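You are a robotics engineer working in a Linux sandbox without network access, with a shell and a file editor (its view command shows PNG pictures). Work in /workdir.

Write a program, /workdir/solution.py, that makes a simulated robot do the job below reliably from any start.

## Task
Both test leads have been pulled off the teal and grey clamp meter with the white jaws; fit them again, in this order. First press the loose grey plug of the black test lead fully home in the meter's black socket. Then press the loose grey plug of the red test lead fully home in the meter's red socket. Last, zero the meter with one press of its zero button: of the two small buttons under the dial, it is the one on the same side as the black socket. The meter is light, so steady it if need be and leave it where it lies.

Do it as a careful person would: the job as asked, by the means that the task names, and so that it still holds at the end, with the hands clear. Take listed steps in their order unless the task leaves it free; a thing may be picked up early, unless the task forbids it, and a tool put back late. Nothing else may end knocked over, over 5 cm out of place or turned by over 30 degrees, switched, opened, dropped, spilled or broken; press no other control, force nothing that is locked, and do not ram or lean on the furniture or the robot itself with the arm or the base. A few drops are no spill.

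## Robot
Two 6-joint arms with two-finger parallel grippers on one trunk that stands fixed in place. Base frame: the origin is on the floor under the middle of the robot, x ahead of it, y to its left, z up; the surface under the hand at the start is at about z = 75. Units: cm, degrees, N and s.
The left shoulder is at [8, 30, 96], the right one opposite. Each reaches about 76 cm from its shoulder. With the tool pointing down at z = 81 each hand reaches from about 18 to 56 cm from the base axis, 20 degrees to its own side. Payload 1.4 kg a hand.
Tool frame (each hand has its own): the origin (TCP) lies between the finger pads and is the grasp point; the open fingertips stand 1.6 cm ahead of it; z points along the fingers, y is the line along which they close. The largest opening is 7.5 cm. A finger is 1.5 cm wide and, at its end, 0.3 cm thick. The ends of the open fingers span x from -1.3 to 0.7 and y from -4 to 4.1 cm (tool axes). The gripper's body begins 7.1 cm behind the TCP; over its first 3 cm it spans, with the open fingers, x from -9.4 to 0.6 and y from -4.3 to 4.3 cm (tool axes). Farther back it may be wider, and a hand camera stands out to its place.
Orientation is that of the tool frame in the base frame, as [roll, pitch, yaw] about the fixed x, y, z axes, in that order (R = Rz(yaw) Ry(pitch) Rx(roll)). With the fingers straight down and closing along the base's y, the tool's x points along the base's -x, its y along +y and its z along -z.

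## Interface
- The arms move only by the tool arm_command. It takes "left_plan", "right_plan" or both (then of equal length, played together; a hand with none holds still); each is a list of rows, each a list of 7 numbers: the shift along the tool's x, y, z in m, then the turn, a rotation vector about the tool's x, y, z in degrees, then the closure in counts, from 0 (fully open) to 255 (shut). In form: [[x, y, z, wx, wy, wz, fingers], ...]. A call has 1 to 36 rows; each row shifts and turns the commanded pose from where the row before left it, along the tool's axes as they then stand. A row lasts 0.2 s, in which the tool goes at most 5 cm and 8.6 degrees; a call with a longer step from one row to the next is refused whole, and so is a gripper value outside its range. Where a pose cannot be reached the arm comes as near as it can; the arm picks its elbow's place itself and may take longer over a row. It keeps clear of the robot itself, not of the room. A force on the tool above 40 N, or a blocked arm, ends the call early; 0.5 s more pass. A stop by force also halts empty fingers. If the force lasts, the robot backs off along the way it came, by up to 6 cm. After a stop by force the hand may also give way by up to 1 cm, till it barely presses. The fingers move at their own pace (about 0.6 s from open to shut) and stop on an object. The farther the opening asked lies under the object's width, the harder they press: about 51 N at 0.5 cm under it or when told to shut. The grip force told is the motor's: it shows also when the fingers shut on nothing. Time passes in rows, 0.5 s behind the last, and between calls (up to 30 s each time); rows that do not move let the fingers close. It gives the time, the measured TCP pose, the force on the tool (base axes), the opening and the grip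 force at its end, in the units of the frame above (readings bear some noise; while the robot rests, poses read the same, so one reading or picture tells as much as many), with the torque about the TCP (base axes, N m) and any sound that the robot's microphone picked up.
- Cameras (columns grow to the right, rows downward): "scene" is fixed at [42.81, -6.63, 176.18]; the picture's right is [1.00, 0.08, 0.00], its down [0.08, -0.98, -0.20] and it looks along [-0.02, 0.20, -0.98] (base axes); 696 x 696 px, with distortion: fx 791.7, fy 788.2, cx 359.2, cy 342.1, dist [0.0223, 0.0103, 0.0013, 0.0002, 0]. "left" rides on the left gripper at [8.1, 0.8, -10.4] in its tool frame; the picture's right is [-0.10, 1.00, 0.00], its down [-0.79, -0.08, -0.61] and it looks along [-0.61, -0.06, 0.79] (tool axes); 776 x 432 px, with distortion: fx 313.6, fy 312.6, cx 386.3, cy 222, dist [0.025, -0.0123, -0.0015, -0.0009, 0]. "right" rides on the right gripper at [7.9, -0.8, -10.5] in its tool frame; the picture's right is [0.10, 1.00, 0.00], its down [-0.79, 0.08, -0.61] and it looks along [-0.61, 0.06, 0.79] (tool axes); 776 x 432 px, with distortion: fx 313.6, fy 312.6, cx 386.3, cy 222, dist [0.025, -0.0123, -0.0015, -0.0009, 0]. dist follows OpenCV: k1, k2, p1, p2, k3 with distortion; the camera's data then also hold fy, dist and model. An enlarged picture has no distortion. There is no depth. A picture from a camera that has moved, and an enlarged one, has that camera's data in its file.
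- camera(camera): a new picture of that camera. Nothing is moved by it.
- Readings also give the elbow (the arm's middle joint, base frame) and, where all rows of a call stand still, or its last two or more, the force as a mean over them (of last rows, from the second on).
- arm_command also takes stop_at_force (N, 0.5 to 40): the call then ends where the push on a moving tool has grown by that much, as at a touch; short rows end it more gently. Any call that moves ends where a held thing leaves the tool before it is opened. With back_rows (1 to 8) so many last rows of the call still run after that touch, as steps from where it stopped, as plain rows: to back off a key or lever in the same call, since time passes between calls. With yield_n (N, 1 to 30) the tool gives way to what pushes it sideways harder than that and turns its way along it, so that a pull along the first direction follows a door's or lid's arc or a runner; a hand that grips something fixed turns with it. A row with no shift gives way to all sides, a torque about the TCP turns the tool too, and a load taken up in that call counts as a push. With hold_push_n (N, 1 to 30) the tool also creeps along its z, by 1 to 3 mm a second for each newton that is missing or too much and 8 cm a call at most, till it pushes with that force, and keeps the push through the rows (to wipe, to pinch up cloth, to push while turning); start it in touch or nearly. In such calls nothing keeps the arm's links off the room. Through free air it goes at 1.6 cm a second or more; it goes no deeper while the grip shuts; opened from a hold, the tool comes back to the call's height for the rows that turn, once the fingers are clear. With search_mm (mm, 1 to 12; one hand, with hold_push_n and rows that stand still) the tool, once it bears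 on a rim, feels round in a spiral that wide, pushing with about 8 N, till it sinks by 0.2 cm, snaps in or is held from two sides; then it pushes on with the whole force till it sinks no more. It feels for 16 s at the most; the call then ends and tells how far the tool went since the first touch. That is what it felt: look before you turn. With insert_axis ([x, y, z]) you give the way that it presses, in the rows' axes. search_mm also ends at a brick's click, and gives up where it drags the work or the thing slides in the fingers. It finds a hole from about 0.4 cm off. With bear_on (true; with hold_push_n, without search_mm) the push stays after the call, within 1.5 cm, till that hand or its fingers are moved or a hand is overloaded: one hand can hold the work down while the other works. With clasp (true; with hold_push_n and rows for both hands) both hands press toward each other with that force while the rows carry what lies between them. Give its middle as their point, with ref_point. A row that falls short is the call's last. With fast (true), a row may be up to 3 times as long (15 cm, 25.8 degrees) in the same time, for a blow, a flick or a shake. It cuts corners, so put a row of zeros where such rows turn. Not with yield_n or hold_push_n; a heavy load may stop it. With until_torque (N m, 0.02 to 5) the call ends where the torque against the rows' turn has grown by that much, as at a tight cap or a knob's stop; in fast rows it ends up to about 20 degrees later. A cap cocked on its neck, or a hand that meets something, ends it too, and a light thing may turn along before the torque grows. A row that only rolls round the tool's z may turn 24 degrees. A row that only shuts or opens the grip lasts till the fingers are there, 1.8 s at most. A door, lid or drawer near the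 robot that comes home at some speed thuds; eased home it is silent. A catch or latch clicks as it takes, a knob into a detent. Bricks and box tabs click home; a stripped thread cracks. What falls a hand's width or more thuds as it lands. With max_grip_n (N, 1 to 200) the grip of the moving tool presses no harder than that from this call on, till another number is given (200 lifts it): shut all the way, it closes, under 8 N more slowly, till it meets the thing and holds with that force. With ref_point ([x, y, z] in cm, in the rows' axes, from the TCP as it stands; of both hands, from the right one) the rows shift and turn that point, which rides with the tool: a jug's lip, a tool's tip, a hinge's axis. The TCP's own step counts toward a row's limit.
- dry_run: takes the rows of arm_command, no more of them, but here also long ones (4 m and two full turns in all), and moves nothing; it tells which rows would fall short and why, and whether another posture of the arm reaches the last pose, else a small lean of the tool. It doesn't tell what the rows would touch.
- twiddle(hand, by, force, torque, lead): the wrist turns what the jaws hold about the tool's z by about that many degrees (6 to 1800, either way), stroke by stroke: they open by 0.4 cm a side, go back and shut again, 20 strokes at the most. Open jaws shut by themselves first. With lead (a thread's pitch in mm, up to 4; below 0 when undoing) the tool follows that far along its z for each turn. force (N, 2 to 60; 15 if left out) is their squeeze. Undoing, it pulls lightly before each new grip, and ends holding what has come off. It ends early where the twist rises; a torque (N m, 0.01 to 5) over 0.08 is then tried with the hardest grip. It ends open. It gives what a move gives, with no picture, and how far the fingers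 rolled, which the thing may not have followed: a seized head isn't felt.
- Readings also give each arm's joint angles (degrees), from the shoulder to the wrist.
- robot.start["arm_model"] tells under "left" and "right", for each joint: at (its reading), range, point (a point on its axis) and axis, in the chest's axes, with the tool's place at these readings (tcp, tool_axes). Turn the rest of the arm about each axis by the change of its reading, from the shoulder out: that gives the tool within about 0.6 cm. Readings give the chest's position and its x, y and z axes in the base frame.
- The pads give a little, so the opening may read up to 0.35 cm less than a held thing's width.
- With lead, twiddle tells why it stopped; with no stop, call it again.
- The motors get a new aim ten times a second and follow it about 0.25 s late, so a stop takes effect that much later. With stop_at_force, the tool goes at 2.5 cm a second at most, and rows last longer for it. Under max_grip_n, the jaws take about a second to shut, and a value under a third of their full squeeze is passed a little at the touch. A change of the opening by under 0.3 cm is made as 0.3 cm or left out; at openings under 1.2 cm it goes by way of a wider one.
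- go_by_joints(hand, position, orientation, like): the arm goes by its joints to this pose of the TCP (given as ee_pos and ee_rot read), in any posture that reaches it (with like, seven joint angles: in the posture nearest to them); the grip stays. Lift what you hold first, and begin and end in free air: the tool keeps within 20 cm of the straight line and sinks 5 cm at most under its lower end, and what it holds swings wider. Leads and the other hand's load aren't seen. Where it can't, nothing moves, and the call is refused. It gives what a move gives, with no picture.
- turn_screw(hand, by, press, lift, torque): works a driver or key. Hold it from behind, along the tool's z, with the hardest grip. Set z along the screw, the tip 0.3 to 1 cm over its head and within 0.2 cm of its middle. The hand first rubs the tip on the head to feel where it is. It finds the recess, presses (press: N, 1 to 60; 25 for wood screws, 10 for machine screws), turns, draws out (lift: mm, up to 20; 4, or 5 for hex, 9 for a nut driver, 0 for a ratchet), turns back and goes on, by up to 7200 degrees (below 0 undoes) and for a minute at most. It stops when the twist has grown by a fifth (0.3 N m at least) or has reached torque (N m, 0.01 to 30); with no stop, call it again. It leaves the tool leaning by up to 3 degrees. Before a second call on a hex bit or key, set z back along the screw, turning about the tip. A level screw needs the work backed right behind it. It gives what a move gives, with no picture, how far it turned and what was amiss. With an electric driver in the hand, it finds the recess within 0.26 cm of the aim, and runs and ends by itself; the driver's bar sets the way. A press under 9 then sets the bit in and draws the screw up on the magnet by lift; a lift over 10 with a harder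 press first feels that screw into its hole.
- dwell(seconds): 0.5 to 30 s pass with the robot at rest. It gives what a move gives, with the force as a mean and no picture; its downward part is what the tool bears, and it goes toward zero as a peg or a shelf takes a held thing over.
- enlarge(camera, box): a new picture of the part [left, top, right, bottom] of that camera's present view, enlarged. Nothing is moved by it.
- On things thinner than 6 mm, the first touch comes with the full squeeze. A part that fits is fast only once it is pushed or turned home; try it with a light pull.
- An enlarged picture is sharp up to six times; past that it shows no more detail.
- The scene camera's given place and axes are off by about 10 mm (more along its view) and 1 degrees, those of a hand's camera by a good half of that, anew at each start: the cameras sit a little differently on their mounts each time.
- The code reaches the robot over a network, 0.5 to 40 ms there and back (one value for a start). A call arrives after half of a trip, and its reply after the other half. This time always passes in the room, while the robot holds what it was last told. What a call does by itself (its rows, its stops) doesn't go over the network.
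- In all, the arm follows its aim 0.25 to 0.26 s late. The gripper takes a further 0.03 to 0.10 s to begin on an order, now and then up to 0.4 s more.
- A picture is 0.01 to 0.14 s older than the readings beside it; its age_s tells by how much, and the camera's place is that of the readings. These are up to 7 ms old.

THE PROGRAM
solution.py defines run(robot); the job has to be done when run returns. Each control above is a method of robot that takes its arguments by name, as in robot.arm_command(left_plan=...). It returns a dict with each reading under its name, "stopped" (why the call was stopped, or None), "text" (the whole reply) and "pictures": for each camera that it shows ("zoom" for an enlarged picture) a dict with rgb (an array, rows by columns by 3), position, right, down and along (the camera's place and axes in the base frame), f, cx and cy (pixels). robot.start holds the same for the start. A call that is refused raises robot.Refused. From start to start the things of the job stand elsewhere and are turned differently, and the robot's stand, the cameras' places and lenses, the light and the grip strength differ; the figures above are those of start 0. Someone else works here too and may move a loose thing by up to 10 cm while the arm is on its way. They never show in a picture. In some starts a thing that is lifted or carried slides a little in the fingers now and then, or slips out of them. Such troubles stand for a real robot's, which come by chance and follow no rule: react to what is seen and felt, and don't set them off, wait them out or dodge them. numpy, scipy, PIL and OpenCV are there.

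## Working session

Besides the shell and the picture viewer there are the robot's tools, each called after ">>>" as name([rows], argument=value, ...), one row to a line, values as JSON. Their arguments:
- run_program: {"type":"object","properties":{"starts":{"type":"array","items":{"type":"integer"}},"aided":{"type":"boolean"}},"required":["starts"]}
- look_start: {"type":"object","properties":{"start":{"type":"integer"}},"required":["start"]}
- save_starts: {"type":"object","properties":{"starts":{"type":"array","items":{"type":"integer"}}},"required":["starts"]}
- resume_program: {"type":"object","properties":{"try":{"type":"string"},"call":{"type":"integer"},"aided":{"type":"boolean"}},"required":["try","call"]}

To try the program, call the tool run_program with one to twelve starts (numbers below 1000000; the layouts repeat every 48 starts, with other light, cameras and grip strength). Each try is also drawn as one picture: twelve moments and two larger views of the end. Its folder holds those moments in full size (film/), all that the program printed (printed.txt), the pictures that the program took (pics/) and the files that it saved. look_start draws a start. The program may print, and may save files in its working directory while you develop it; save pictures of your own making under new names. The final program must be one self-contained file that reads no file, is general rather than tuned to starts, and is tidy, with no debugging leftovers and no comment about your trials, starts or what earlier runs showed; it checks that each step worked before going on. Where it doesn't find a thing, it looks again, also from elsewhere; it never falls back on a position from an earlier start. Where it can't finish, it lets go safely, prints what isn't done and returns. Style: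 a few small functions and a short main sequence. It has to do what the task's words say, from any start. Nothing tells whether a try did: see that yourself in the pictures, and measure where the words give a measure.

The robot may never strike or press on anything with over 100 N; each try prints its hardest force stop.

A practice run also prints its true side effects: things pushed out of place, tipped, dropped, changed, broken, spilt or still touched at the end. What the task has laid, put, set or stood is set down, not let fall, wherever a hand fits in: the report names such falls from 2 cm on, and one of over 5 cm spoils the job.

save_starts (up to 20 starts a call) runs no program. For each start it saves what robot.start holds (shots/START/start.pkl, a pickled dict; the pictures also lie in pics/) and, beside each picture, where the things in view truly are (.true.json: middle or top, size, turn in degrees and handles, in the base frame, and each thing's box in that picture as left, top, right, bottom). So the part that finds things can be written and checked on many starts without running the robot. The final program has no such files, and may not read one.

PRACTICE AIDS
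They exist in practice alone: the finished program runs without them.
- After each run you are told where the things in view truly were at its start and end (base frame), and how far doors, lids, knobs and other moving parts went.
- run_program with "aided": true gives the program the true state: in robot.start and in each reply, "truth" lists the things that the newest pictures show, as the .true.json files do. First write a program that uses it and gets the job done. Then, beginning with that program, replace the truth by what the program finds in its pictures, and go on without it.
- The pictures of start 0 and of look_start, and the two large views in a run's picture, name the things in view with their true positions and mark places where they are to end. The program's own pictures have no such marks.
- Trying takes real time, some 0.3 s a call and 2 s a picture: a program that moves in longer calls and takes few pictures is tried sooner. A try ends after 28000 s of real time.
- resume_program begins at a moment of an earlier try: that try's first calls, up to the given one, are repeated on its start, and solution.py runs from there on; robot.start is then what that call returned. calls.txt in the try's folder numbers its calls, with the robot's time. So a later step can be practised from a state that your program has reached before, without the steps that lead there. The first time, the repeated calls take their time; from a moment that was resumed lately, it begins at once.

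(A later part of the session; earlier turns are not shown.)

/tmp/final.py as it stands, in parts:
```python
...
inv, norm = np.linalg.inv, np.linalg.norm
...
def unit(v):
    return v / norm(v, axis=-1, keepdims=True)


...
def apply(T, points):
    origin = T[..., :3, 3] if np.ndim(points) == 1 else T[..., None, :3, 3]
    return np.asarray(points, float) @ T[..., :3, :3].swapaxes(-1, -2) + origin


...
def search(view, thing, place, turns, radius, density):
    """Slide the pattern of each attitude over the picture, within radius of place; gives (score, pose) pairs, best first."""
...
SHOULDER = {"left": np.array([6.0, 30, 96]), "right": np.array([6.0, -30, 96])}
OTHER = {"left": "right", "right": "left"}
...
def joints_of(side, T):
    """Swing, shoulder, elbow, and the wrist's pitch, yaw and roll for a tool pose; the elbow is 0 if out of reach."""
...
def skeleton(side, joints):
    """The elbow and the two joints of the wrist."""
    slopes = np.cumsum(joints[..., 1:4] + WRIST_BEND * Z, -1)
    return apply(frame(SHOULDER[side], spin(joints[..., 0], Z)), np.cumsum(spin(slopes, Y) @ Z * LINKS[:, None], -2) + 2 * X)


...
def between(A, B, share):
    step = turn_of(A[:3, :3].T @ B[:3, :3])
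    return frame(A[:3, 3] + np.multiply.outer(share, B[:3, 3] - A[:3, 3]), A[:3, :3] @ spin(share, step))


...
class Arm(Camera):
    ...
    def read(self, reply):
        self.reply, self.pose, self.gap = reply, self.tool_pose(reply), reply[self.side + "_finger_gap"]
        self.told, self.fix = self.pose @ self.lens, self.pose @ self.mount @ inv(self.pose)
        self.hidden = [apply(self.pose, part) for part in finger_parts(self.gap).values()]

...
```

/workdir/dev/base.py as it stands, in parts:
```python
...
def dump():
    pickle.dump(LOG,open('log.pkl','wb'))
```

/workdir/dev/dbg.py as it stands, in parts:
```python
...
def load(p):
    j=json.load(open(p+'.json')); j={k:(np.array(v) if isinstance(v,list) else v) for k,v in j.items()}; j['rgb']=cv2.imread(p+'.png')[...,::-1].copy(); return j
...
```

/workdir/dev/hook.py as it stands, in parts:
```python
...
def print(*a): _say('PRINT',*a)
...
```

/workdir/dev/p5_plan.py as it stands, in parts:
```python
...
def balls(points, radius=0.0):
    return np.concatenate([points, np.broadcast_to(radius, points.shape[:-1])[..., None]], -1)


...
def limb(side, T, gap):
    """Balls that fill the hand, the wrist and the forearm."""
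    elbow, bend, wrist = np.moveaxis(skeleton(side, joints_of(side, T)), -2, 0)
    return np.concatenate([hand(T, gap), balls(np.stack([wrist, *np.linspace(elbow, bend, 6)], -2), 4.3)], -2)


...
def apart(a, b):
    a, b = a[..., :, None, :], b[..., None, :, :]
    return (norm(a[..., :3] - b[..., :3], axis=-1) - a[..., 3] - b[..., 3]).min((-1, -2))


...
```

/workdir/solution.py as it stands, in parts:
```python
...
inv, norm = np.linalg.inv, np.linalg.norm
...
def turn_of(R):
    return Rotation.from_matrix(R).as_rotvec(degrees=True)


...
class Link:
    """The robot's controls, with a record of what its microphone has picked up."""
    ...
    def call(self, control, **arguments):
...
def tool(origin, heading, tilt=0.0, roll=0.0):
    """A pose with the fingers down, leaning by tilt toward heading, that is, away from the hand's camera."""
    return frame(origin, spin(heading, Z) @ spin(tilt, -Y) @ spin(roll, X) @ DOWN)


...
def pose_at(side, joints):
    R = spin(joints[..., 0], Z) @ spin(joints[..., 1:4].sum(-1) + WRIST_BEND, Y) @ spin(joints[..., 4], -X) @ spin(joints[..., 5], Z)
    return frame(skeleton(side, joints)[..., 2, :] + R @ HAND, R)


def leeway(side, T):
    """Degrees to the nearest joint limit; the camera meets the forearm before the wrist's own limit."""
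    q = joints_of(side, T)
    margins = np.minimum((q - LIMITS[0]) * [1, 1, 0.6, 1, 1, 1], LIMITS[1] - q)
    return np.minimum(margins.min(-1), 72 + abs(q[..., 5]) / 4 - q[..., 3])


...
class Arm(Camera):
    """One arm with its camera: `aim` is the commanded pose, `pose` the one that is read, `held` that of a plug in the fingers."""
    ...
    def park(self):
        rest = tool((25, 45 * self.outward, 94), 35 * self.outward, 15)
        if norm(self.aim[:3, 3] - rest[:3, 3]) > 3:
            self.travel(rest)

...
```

```bash
cd /workdir; cat > dev/t22.py <<'EOF'
import pickle,re,glob,sys
exec(''.join(open(f).read() for f in sorted(glob.glob('/workdir/dev/p[1-5]_*.py'))))
np.set_printoptions(precision=2,suppress=True,linewidth=200)
D=[d for f in glob.glob('/workdir/runs/013*/coll.pkl') for d in pickle.load(open(f,'rb'))]
H=[];F=[]
for d in D:
    a=d['a'];b=OTHER[a]
    m=re.search(r'\(row (\d+): ([^;]*); short by ([\d.]+)',d['text'])
    def pack(k): return (d['aa'],skeleton(a,joints_of(a,d['aa'])),SHOULDER[a],d['path'][k],skeleton(b,joints_of(b,d['path'][k])),SHOULDER[b],d['ga'],d['gb'])
    if m: k=int(m[1])-1; H.append(pack(k)); F.append(pack(k-1))
    else: F.append(pack(apart(limb(b,d['path'],d['gb']),limb(a,d['aa'],d['ga'])).argmin()))
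H=[np.array(c) for c in zip(*H)];F=[np.array(c) for c in zip(*F)]
def model(p,T,sk,sh):
    hand=balls(apply(T,np.linspace(p[0:3]*[1,0,1],p[3:6]*[1,0,1],5)),np.linspace(p[1],p[4],5))
    cam=balls(apply(T,(p[6:9]*[1,0,1])[None]),p[7])
    wr=balls(np.linspace(sk[:,1],sk[:,2],3,axis=1),p[9])
    fo=balls(np.linspace(sk[:,0],sk[:,1],7,axis=1),p[10])
    up=balls(np.linspace(sh,sk[:,0],7,axis=1),p[11])
    tip=balls(apply(T,(p[12:15]*[1,0,1])[None]),p[13])
    return np.concatenate([hand,cam,wr,fo,up,tip],1)
def dist(p,S): return apart(model(p,*S[:3]),model(p,*S[3:6]))
def res(p): return np.r_[np.maximum(dist(p,H)+0.1,0),np.minimum(dist(p,F)-0.1,0),0.02*(p-p0)]
best=None
for p0 in (np.array([-4.4,4,-16,-3,4,-5,8,2.5,-11,4.3,4.3,4.3,-1,2,-1.]),np.array([0,4,-16,0,4,-5,8,2.5,-11,4.3,4.3,4.3,0,2,-1.]),np.array([-4.4,4,-12,-5,5,-7,6,2,-11,4.3,4.3,4.3,0,3,-3.])):
    r=least_squares(res,p0,max_nfev=60); print(r.cost,r.x)
    print(np.percentile(dist(r.x,H),[0,5,25,50,75,95,99,100]),np.percentile(dist(r.x,F),[0,1,5,25,50,75,100]))
EOF
python3 dev/t22.py
```

```text
213.41931059992174 [ -4.26   6.76 -16.8   -2.64   3.56  -8.03   9.87  -2.5  -10.12   4.33   7.41   4.3   -0.57  -2.12   2.65]
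[-3.39 -2.09 -1.19 -0.54  0.39  1.72  3.87  5.97] [-4.37 -1.87 -1.18 -0.17  0.77  2.5  10.69]
216.2809613923798 [ -2.66   3.95 -17.5   -3.49   5.15 -11.87   9.89  -2.45 -11.14   6.72   5.83   4.3   -2.76   3.45  -7.73]
[-3.71 -2.16 -1.23 -0.47  0.39  1.85  3.84  6.62] [-3.66 -1.93 -1.22 -0.16  0.86  2.51 10.91]
207.38509277187646 [ -4.22   3.48 -11.66  -3.73   4.4  -10.34  10.61  -2.75 -12.91   6.75   4.3    4.3    3.99   1.25  -0.22]
[-3.83 -2.07 -1.2  -0.47  0.35  1.68  3.79  6.67] [-3.71 -1.82 -1.18 -0.11  0.81  2.22  8.89]
```

```bash
cd /workdir; cat >> dev/t22.py <<'EOF'
EOF
python3 - <<'EOF'
src=open('/workdir/dev/t22.py').read()
src=src[:src.index('def model')]
exec(src)
N=4
def model(p,T,sk,sh):
    s=p[3:].reshape(-1,4); s=np.vstack([s,s*[1,-1,1,1]])
    hand=balls(apply(T,s[:,:3]),s[:,3])
    wr=balls(np.linspace(sk[:,1],sk[:,2],2,axis=1),p[0])
    fo=balls(np.linspace(sk[:,0],sk[:,1],6,axis=1),p[1])
    return np.concatenate([hand,wr,fo],1)
def dist(p,S): return apart(model(p,*S[:3]),model(p,*S[3:6]))
def res(p): return np.r_[np.maximum(dist(p,H)+0.1,0),np.minimum(dist(p,F)-0.1,0),0.02*(p-p0)]
rng=np.random.default_rng(0)
for t in range(5):
    p0=np.r_[4.3,4.3,4.3,-7,2.3,-9,3.5, -2,2,-9,3, -4.4,0,-14,4.5, 8,0,-11,2, -1,2,-2,1.5]+rng.normal(0,1,23)*(t>0)
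    r=least_squares(res,p0,max_nfev=40); print(r.cost,r.x[:3],r.x[3:].reshape(-1,4).tolist().__repr__()[:0]); print(r.x[3:].reshape(-1,4))
    print(np.percentile(dist(r.x,H),[0,5,25,50,75,95,99,100]),np.percentile(dist(r.x,F),[0,1,5,25,50,75,100]))
EOF
```

```text
137.1094766766987 [6.53 4.3  4.3 ] 
[[ -6.67   4.1   -7.79   0.85]
 [ -2.05   4.15 -10.9    0.18]
 [ -4.25  -0.04 -14.34   3.95]
 [  4.74   0.01 -11.94   0.78]
 [ -2.19   4.97  -2.19   1.02]]
[-3.32 -1.97 -0.95 -0.26  0.39  1.4   2.59  4.91] [-2.65 -2.29 -1.08 -0.1   0.66  1.56  8.61]
98.83393942539335 [4.14 5.04 4.39] 
[[ -9.98   4.45 -11.4    1.32]
 [ -3.98   5.69 -10.27   0.91]
 [ -1.29   7.87 -15.35   1.24]
 [  8.41  -0.   -11.92   0.88]
 [ -2.22   5.99  -3.11   1.3 ]]
[-2.29 -1.54 -0.72 -0.09  0.45  1.26  2.05  4.08] [-1.6  -1.39 -0.87 -0.24  0.38  1.02  6.39]
117.25737254369184 [6.53 6.   6.1 ] 
[[ -6.31   4.07  -7.78   0.97]
 [ -0.54   2.18  -6.58   0.62]
 [ -3.7   -1.18 -14.66   4.06]
 [  3.86  -0.02  -7.72   1.56]
 [ -1.21   5.5   -1.21   0.92]]
[-2.84 -1.74 -0.83 -0.2   0.37  1.3   2.12  5.05] [-2.6  -1.74 -0.99 -0.15  0.55  1.39  7.05]
117.09014785778841 [1.46 4.55 4.98] 
[[-10.88   3.24 -10.58   0.45]
 [ -3.34   4.88 -15.65   2.63]
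 [ -8.84   2.75 -17.74   1.9 ]
 [  7.13   2.36 -14.49   0.72]
 [ -4.54   7.05  -5.28   1.36]]
[-2.91 -1.55 -0.64  0.03  0.49  1.26  1.76  3.9 ] [-2.73 -1.78 -1.08 -0.16  0.55  1.36  7.93]
103.6743547116036 [4.49 7.11 4.55] 
[[ -7.75   3.86  -7.67   1.12]
 [ -2.92   5.78  -7.53   0.78]
 [ -5.71   1.5  -18.08   5.07]
 [  3.45  -2.89  -8.16   1.36]
 [ -2.25   4.16   0.29   0.93]]
[-2.42 -1.53 -0.7  -0.12  0.35  1.25  2.3   4.42] [-3.87 -1.54 -0.88 -0.13  0.44  1.12  6.51]
```

```bash
cd /workdir; cat > dev/t23.py <<'EOF'
import pickle,re,glob,sys
exec(''.join(open(f).read() for f in sorted(glob.glob('/workdir/dev/p[1-5]_*.py'))))
np.set_printoptions(precision=1,suppress=True,linewidth=200)
L=pickle.load(open('/workdir/runs/012_start13/log.pkl','rb'))
M={m['n']:m for m in L if m['tag']=='move'}
l=M[45]['aim']; r0=M[37]['aim']; r1=M[46]['aim']
print(skeleton('left',joints_of('left',l)),skeleton('right',joints_of('right',r0)))
for s in np.linspace(0,1,8):
    r=between(r0,r1,s)
    A=limb('left',l,6);B=limb('right',r,1)
    dd=norm(B[:,None,:3]-A[None,:,:3],axis=-1)-B[:,None,3]-A[None,:,3]
    up=balls(np.linspace(SHOULDER['left'],A[14,:3],7),4.3)
    print(r[:3,3],dd.min().round(1),np.unravel_index(dd.argmin(),dd.shape),apart(B,up).round(1),joints_of('right',r))
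EOF
python3 dev/t23.py; ls runs/012_start13/film
```

```text
[[ 29.   20.2 108.9]
 [ 51.5  10.7 102.5]
 [ 52.   10.5  95.2]] [[ 15.3 -10.6 113.8]
 [ 24.6   8.8 100.8]
 [ 26.3  12.4  94.5]]
[34.8 14.4 79.6] 6.1 (np.int64(19), np.int64(14)) 5.8 [ 64.4  47.5  73.6  12.9 -33.3  41. ]
[33.5 14.7 80.2] 5.9 (np.int64(19), np.int64(14)) 5.3 [ 66.   46.5  73.9  14.5 -34.1  42.7]
[32.1 15.1 80.7] 5.8 (np.int64(19), np.int64(14)) 4.9 [ 67.7  45.6  73.9  16.3 -35.   44.4]
[30.8 15.4 81.3] 5.8 (np.int64(19), np.int64(14)) 4.6 [ 69.3  44.8  73.8  18.3 -35.8  46.2]
[29.5 15.7 81.8] 6.0 (np.int64(19), np.int64(14)) 4.0 [ 71.   44.1  73.5  20.4 -36.6  48. ]
[28.2 16.1 82.4] 6.2 (np.int64(19), np.int64(14)) 3.5 [ 72.7  43.5  72.9  22.7 -37.4  49.9]
[26.9 16.4 83. ] 6.6 (np.int64(19), np.int64(14)) 3.1 [ 74.4  43.1  72.2  25.1 -38.2  51.8]
[25.5 16.7 83.5] 7.2 (np.int64(19), np.int64(14)) 2.6 [ 76.1  42.7  71.2  27.6 -38.9  53.8]
00_0s.png
01_10s.png
02_18s.png
03_40s.png
04_56s.png
05_70s.png
06_76s.png
07_88s.png
08_101s.png
09_114s.png
10_122s.png
11_137s.png
```

```bash
cd /workdir; cat > dev/e_coll.py <<'EOF'

import pickle
def run(robot):
    link=Link(robot); arms={s:Arm(link,s) for s in SHOULDER}; rng=np.random.default_rng(int(abs(robot.start['left_ee_pos'][0])*1000)); out=[]
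    def rand(side,centre,spread):
        while True:
            T=tool(centre+rng.uniform(-1,1,3)*spread,rng.uniform(-180,180),rng.uniform(-10,50),rng.uniform(-40,40))
            if leeway(side,T)>10: return T
    def route(side,A,B,n):
        q0,q1=joints_of(side,np.array([A,B])); return pose_at(side,q0+np.linspace(0,1,n)[:,None]*(q1-q0))
    def rows(path,op): 
        path=np.array(path); return [[*map(float,st[:3,3]/100),*map(float,turn_of(st[:3,:3])),int(round(255*(1-op/7.5)))] for st in inv(path[:-1])@path[1:]]
    def full(side,T,g):
        l=limb(side,T,g); return np.concatenate([l,balls(np.stack(np.linspace(SHOULDER[side],l[...,14,:3],5),-2),4.3)],-2)
    for a in arms.values(): a.park()
    while len(out)<450:
        s=['left','right'][rng.integers(2)]; A,B=arms[s],arms[OTHER[s]]
        pa=rand(s,np.array([50,0,83]),np.array([12,16,5])); goal=rand(B.side,np.array([32,0,86]),np.array([12,22,7]))
        if rng.random()<0.5: A,B,pa,goal=B,A,goal,pa
        Ts=route(B.side,B.aim,goal,200); d=apart(full(B.side,Ts,1),full(A.side,pa,7.5))
        if d.min()>8 or d[0]<14: continue
        i=max(1,np.argmax(d<12)); idx=np.unique(np.r_[np.linspace(0,i,5)[1:],np.linspace(i,199,27)[1:]].astype(int))
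        pA=list(route(A.side,A.aim,pa,7)); pB=[B.aim]*7+list(Ts[idx]); pA+=[pA[-1]]*len(idx)
        try: r=link.call('dry_run',**{B.side+'_plan':rows(pB,1),A.side+'_plan':rows(pA,7.5)})
        except Trouble as t: print(t); out.append(None); continue
        if len(out)<3: print(r['text'])
        out.append(dict(a=A.side,pa=pa,aa=pa,ga=7.5,gb=1,path=np.array(pB[1:]),text=r['text']))
    pickle.dump(out,open('coll.pkl','wb'))
EOF
cat dev/p[1-5]_*.py dev/e_coll.py > solution.py; python3 -c "exec(open('solution.py').read())"
```

```text
(no output)
```

>>> run_program(starts=[0])

```text
start 0: the program ran to its end; ended at 20 s after 452 calls; force stops 0; side effects: none; picture: runs/014_start0/film.png
truly, at the start (base frame, cm): black meter plug middle [39.6, 15.1, 76.4], turned 6.0 degrees; clamp meter middle [64.2, -0.9, 76.9], turned -93.0 degrees; red meter plug middle [40.0, 8.5, 75.6], turned 89.0 degrees; meter zero button middle [57.8, 0.6, 78.6], slid to -0.0 (shut 0.0, open 0.1); needle post six middle [39.5, -35.5, 78.7], turned to 0.0 degrees (shut 0.0, open 25.0); needle post seven middle [38.1, -35.4, 78.7], turned to 0.0 degrees (shut 0.0, open 25.0); probe needle four middle [42.2, -35.4, 78.9], slid to 0.0 (shut 0.0, open 1.2); needle point three middle [44.6, -33.0, 78.8], turned to 0.2 degrees (shut 0.0, open -6.0); needle post five middle [40.9, -35.5, 78.7], turned to 0.0 degrees (shut 0.0, open 25.0); circuit board middle [43.6, -26.6, 78.6], turned 177.0 degrees; needle post four middle [42.4, -35.7, 78.7], turned to 0.0 degrees (shut 0.0, open 25.0); probe station middle [42.8, -30.5, 76.4], turned 176.0 degrees; board holder middle [43.6, -26.6, 77.9], turned 177.0 degrees; needle point two middle [45.9, -33.2, 78.8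], turned to 0.2 degrees (shut 0.0, open -6.0); needle post three middle [43.9, -35.8, 78.7], turned to 0.0 degrees (shut 0.0, open 25.0); needle point one middle [46.9, -33.2, 78.8], turned to 0.2 degrees (shut 0.0, open -6.0)
truly, at the end (base frame, cm): black meter plug middle [39.6, 15.1, 76.4], turned 6.0 degrees; clamp meter middle [64.2, -0.9, 76.9], turned -93.0 degrees; red meter plug middle [40.0, 8.5, 75.6], turned 89.0 degrees; meter zero button middle [57.8, 0.6, 78.6], slid to -0.0 (shut 0.0, open 0.1); probe needle seven middle [36.8, -39.1, 78.9], slid to 0.0 (shut 0.0, open 1.2); probe needle six middle [38.3, -39.5, 79.0], slid to 0.0 (shut 0.0, open 1.2); probe needle five middle [39.2, -39.4, 78.9], slid to 0.0 (shut 0.0, open 1.2); red test lead middle [35.2, -52.5, 75.9]; needle post seven middle [38.1, -35.4, 78.7], turned to 0.0 degrees (shut 0.0, open 25.0); probe needle three middle [42.0, -40.6, 79.0], slid to 0.0 (shut 0.0, open 0.4); needle post six middle [39.5, -35.5, 78.7], turned to 0.0 degrees (shut 0.0, open 25.0); test lead clip middle [43.6, -41.4, 79.7], turned 176.0 degrees; needle post five middle [40.9, -35.5, 78.7], turned to 0.0 degrees (shut 0.0, open 25.0); probe needle two middle [43.8, -40.6, 79.0], slid to 0.0 (shut 0.0, open 0.4); crocodile clip lever middle [41.7, -44.0, 75.7], turned to -0.0 degrees (shut 0.0, open 20.0); probe needle four middle [42.2, -35.4, 78.9], slid to 0.0 (shut 0.0, open 1.2)
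truly, parts that move: meter zero button slides from 0 (shut) to 1 (open) mm: -0 at the start, -0 to -0 on the way, -0 at the end; needle post six turns from 0 (shut) to 25 (open) degrees: 0 at the start, 0 to 0 on the way, 0 at the end; needle post seven turns from 0 (shut) to 25 (open) degrees: 0 at the start, 0 to 0 on the way, 0 at the end; probe needle four slides from 0 (shut) to 12 (open) mm: 0 at the start, 0 to 0 on the way, 0 at the end; needle point three turns from 0 (shut) to -6 (open) degrees: 0.2 at the start, 0.2 to 0.2 on the way, 0.2 at the end; needle post five turns from 0 (shut) to 25 (open) degrees: 0 at the start, 0 to 0 on the way, 0 at the end; needle post four turns from 0 (shut) to 25 (open) degrees: 0 at the start, 0 to 0 on the way, 0 at the end; needle point two turns from 0 (shut) to -6 (open) degrees: 0.2 at the start, 0.2 to 0.2 on the way, 0.2 at the end
every row is in reach
left hand would fall short: row 25, 26, 27, 28, 29, 30, 31, 32, 33, 34, 35, 36 (row 25: the arm would meet the other arm; short by 0.4 cm and 1.0 degrees; another posture of the arm reaches the last pose)
right hand would fall short: row 26, 27, 28, 29, 30, 31, 32, 33, 34, 35, 36 (row 26: the arm would meet the other arm; short by 0.4 cm and 1.0 degrees; another posture of the arm reaches the last pose)
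```

```bash
cd /workdir; cat > dev/t22.py <<'EOF'
import pickle,re,glob,sys
exec(''.join(open(f).read() for f in sorted(glob.glob('/workdir/dev/p[1-5]_*.py'))))
np.set_printoptions(precision=2,suppress=True,linewidth=200)
D=[d for f in glob.glob('/workdir/runs/01[34]*/coll.pkl') for d in pickle.load(open(f,'rb')) if d]
H=[];F=[];odd=0
for d in D:
    a=d['a'];b=OTHER[a]
    m=re.search(b+r' hand would fall short[^(]*\(row (\d+): ([^;]*); short by ([\d.]+)',d['text'])
    if (a+' hand would') in d['text'] and not m or m and 'other arm' not in m[2]: odd+=1; continue
    def pack(k): return (d['aa'],skeleton(a,joints_of(a,d['aa'])),SHOULDER[a],d['path'][k],skeleton(b,joints_of(b,d['path'][k])),SHOULDER[b],d['ga'],d['gb'])
    if m: k=int(m[1])-1; H.append(pack(k)); F.append(pack(k-1))
    else: F.append(pack(apart(limb(b,d['path'],d['gb']),limb(a,d['aa'],d['ga'])).argmin())); F.append(pack(-1))
print(len(H),len(F),odd)
H=[np.array(c) for c in zip(*H)];F=[np.array(c) for c in zip(*F)]
def full(T,sk,sh):
    return np.concatenate([hand(T,1),balls(sk[:,2:],4.3),balls(np.linspace(sk[:,1],sk[:,0],6,axis=1),4.3),balls(np.linspace(sk[:,0],sh,5,axis=1)[:,1:],4.3)],1)
A,B=full(*H[:3]),full(*H[3:6]); dd=norm(A[:,:,None,:3]-B[:,None,:,:3],axis=-1)-A[:,:,None,3]-B[:,None,:,3]
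mn=dd.reshape(len(dd),-1); ij=np.array(np.unravel_index(mn.argmin(1),dd.shape[1:])).T; mn=mn.min(1)
print(np.percentile(mn,[0,5,25,50,75,90,95,99,100]))
for k in range(A.shape[1]):
    s=(ij==k).any(1)
    if s.any(): print(k,s.sum(),np.percentile(mn[s],[5,50,95,100]))
if len(sys.argv)>1:
  def model(p,T,sk,sh):
    s=p[8:].reshape(-1,4)
    hand=balls(apply(T,s[:,:3]),s[:,3])
    fore=unit(sk[:,1]-sk[:,0]); side=unit(np.cross(Z,sk[:,0]-sh)); up=np.cross(fore,side)
    return np.concatenate([hand,balls(sk[:,2:],p[0]),balls(np.linspace(sk[:,1]+p[1]*up,sk[:,0]+p[2]*up,6,axis=1),np.linspace(p[3],p[4],6)),balls(np.linspace(sk[:,0],sh,5,axis=1),np.linspace(p[5],p[6],5))],1)
  def dist(p,S): return apart(model(p,*S[:3]),model(p,*S[3:6]))
  def res(p): return np.r_[np.maximum(dist(p,H)+0.1,0),np.minimum(dist(p,F)-0.1,0),0.02*(p-p0)]
  for p0 in (np.r_[4.3,0,0,4.3,4.3,4.3,4.3,0, -4.4,0,-11,6, 8,0,-11,2, -1,0,-3,3],np.r_[4.3,0,0,4.3,6,6,4.3,0, -4.4,3,-11,4, -4.4,-3,-11,4, 8,0,-11,2, -1,0,-3,3]):
    r=least_squares(res,p0,max_nfev=30); print(r.cost,r.x[:8]); print(r.x[8:].reshape(-1,4))
    print(np.percentile(dist(r.x,H),[0,5,25,50,75,95,99,100]),np.percentile(dist(r.x,F),[0,1,5,25,50,75,100]))
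EOF
python3 dev/t22.py fit
```

```text
554 1272 6
[-5.06 -3.83 -2.01 -0.28  1.99  3.91  4.67  6.13  7.45]
0 21 [-2.94  0.38  5.04  5.69]
1 38 [-2.6  -0.23  3.2   4.39]
2 19 [-2.55 -0.09  5.25  5.95]
3 17 [-2.59 -0.16  3.04  4.32]
4 199 [-3.95 -0.3   4.14  7.45]
5 219 [-4.09 -0.06  4.39  6.59]
6 47 [-4.18 -1.94  2.95  5.04]
7 45 [-3.81 -0.32  5.11  6.13]
8 64 [-4.24 -0.97  4.01  6.18]
9 53 [-4.08 -1.04  4.8   7.26]
10 29 [-3.76 -1.79  1.13  1.52]
11 18 [-2.65 -1.23  2.12  3.11]
12 88 [-3.59 -1.76  2.75  5.91]
13 128 [-2.55  1.83  5.83  7.26]
14 31 [-2.42  1.75  4.87  6.18]
15 14 [-1.52  1.27  3.62  3.92]
16 12 [-2.32 -0.64  3.18  3.24]
17 5 [-3.86 -2.44  4.61  4.69]
18 3 [-2.27 -1.07  6.6   7.45]
20 1 [5.24 5.24 5.24 5.24]
21 1 [5.05 5.05 5.05 5.05]
456.5584553346576 [ 6.78 -2.3   6.31  6.59 -1.46  8.07  4.17  0.  ]
[[-4.56 -5.4  -3.39  1.25]
 [11.59 -0.07 -9.58 -1.81]
 [-3.31  5.64 -3.97  1.19]]
[-4.28 -2.37 -1.13 -0.31  0.59  2.28  3.83  4.76] [-3.5  -2.54 -1.23  0.15  1.54  3.64 11.32]
405.3298596345972 [ 6.72 -2.65  4.67  6.55 -2.98  8.26  3.95 -0.  ]
[[-4.02  5.66 -4.61  1.08]
 [-6.98 -4.06 -4.78  0.28]
 [10.55  1.01 -8.13 -0.55]
 [-1.51 -6.96 -2.21  0.7 ]]
[-4.27 -2.35 -1.09 -0.29  0.6   1.88  3.68  4.78] [-3.45 -2.34 -1.16  0.14  1.48  3.51 11.52]
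```

```bash
cd /workdir; grep -v '  text' runs/012_start13/log.txt | sed -n '/SURVEY/,/BEGIN draw_lead/p' | head -60 | cut -c1-220
```

```text
 13  10.2 SURVEY [51.64  5.4  78.1 ] z[0.   0.05 1.  ] h89 [] False
 20  10.2  fit scene black [34.35  9.47 76.56] z[0.13 0.01 0.99] h13 0.96 174 moved [-0.43 -1.22  1.56] 21
 22  10.2 PLUG black [34.47 10.04 75.05] z[0.13 0.01 0.99] h13 anchor [2.96 3.22] free 11 ease 112 lacks 5 spots 62
 23  33.2   move r 19 [34.9   9.82 83.95] h13 t22 r1 lag [ 0.21  0.24 -0.41] F [-3.4 -5.9  0. ] gap 2.56 lee29
 24  33.2  fit right black [34.47 14.64 75.9 ] z[ 0.13 -0.06  0.99] h15 0.97 164 moved [-0.01  4.59  0.86] 4
 24  33.2 GRASP right seat [34.47 14.64 75.9 ] z[ 0.13 -0.06  0.99] h15 cost 5.3 flip 0 h14 t24 r5 right 0
 24  33.2  settle [-0.3   4.54 -3.23] 4.4
 25  37.3   move r 10 [35.12 14.7  81.12] h14 t24 r6 lag [-0.29 -0.22 -0.82] F [ 0.3 -0.2  1.6] gap 2.56 lee26
 26  37.3  fit right black [34.3  14.5  75.86] z[ 0.12 -0.06  0.99] h14 1.00 160 moved [-0.17 -0.14 -0.04] 1
 26  37.3  settle [-0.74 -0.65 -0.45] 0.5
 27  39.6   move r 8 [34.29 14.   80.28] h14 t24 r5 lag [-0.2  -0.16 -0.41] F [ 0.8 -0.7  1.5] gap 2.56 lee28
 28  39.6  fit right black [34.24 14.47 75.88] z[ 0.12 -0.06  0.99] h14 0.98 149 moved [-0.06 -0.03  0.02] 0
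 28  39.6  settle [0.04 0.05 0.41] 0.5
 29  41.9   move r 8 [34.13 13.81 80.26] h14 t24 r5 lag [-0.    0.07  0.02] F [-0.2 -0.7  0.7] gap 2.56 lee28
 30  41.9  fit right black [34.27 14.46 75.91] z[ 0.12 -0.06  0.99] h14 0.96 146 moved [ 0.04 -0.02  0.03] 0
 30  41.9  settle [0.25 0.23 0.46] 0.9
 31  44.2   move r 8 [34.42 14.08 80.81] h14 t24 r5 lag [-0.06  0.01 -0.07] F [0.8 0.9 0.1] gap 2.56 lee28
 32  44.2  fit right black [34.32 14.43 75.94] z[ 0.12 -0.06  0.99] h14 0.99 155 moved [ 0.04 -0.03  0.03] 0
 32  44.2  nudge [-0.3   0.06 -2.34]
 33  46.6   move r 9 [34.27 14.32 79.15] h14 t25 r6 lag [-0.23 -0.21 -0.77] F [-0.2 -0.4  1.7] gap 2.56 lee30
 34  48.0   move r 3 [34.29 14.28 79.15] h14 t25 r6 lag [-0.25 -0.17 -0.77] F [-0.1 -0.9  1.9] gap 0.97 lee30
 34  48.0 TAKEN 0.97
 35  48.9   move r 2 [34.9  14.41 81.04] h13 t24 r5 lag [ 0.11 -0.05 -0.16] F [ 0.7 -0.4 -1. ] gap 0.97 lee26
 36  48.9  fit right black [34.32 14.42 79.42] z[ 0.11 -0.2   0.97] h12 0.26 16 moved [-0.79 -0.29  0.91] 8
 36  48.9  fit right black [34.82 14.67 77.8 ] z[ 0.11 -0.06  0.99] h11 0.92 88 moved [-0.28 -0.04 -0.71] 3
 36  48.9 BEGIN draw_lead
 76 106.5 SURVEY [47.87  2.15 78.1 ] z[0.03 0.05 1.  ] h61 [] False
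 83 106.5  fit scene black [ 50.15 -18.87  70.37] z[ 0.   -0.14  0.99] h-178 0.32 52 moved [ 1.06  0.8  -4.63] 8
 84 106.5  fit scene black [44.21  2.69 78.03] z[-0.53 -0.02  0.85] h34 0.74 130 moved [ 0.95 -1.5   3.03] 49
 86 106.5 PLUG black [44.74  3.6  75.19] z[-0.53 -0.02  0.85] h34 anchor [9.44 3.13] free inf ease 41 lacks -inf spots 82
 87 137.4   move l 14 [43.66  7.98 84.98] h18 t20 r-26 lag [ 0.32 -0.29 -0.1 ] F [-1.4  2.4  2. ] gap 1.87 lee49
 87 137.4 LATE
```

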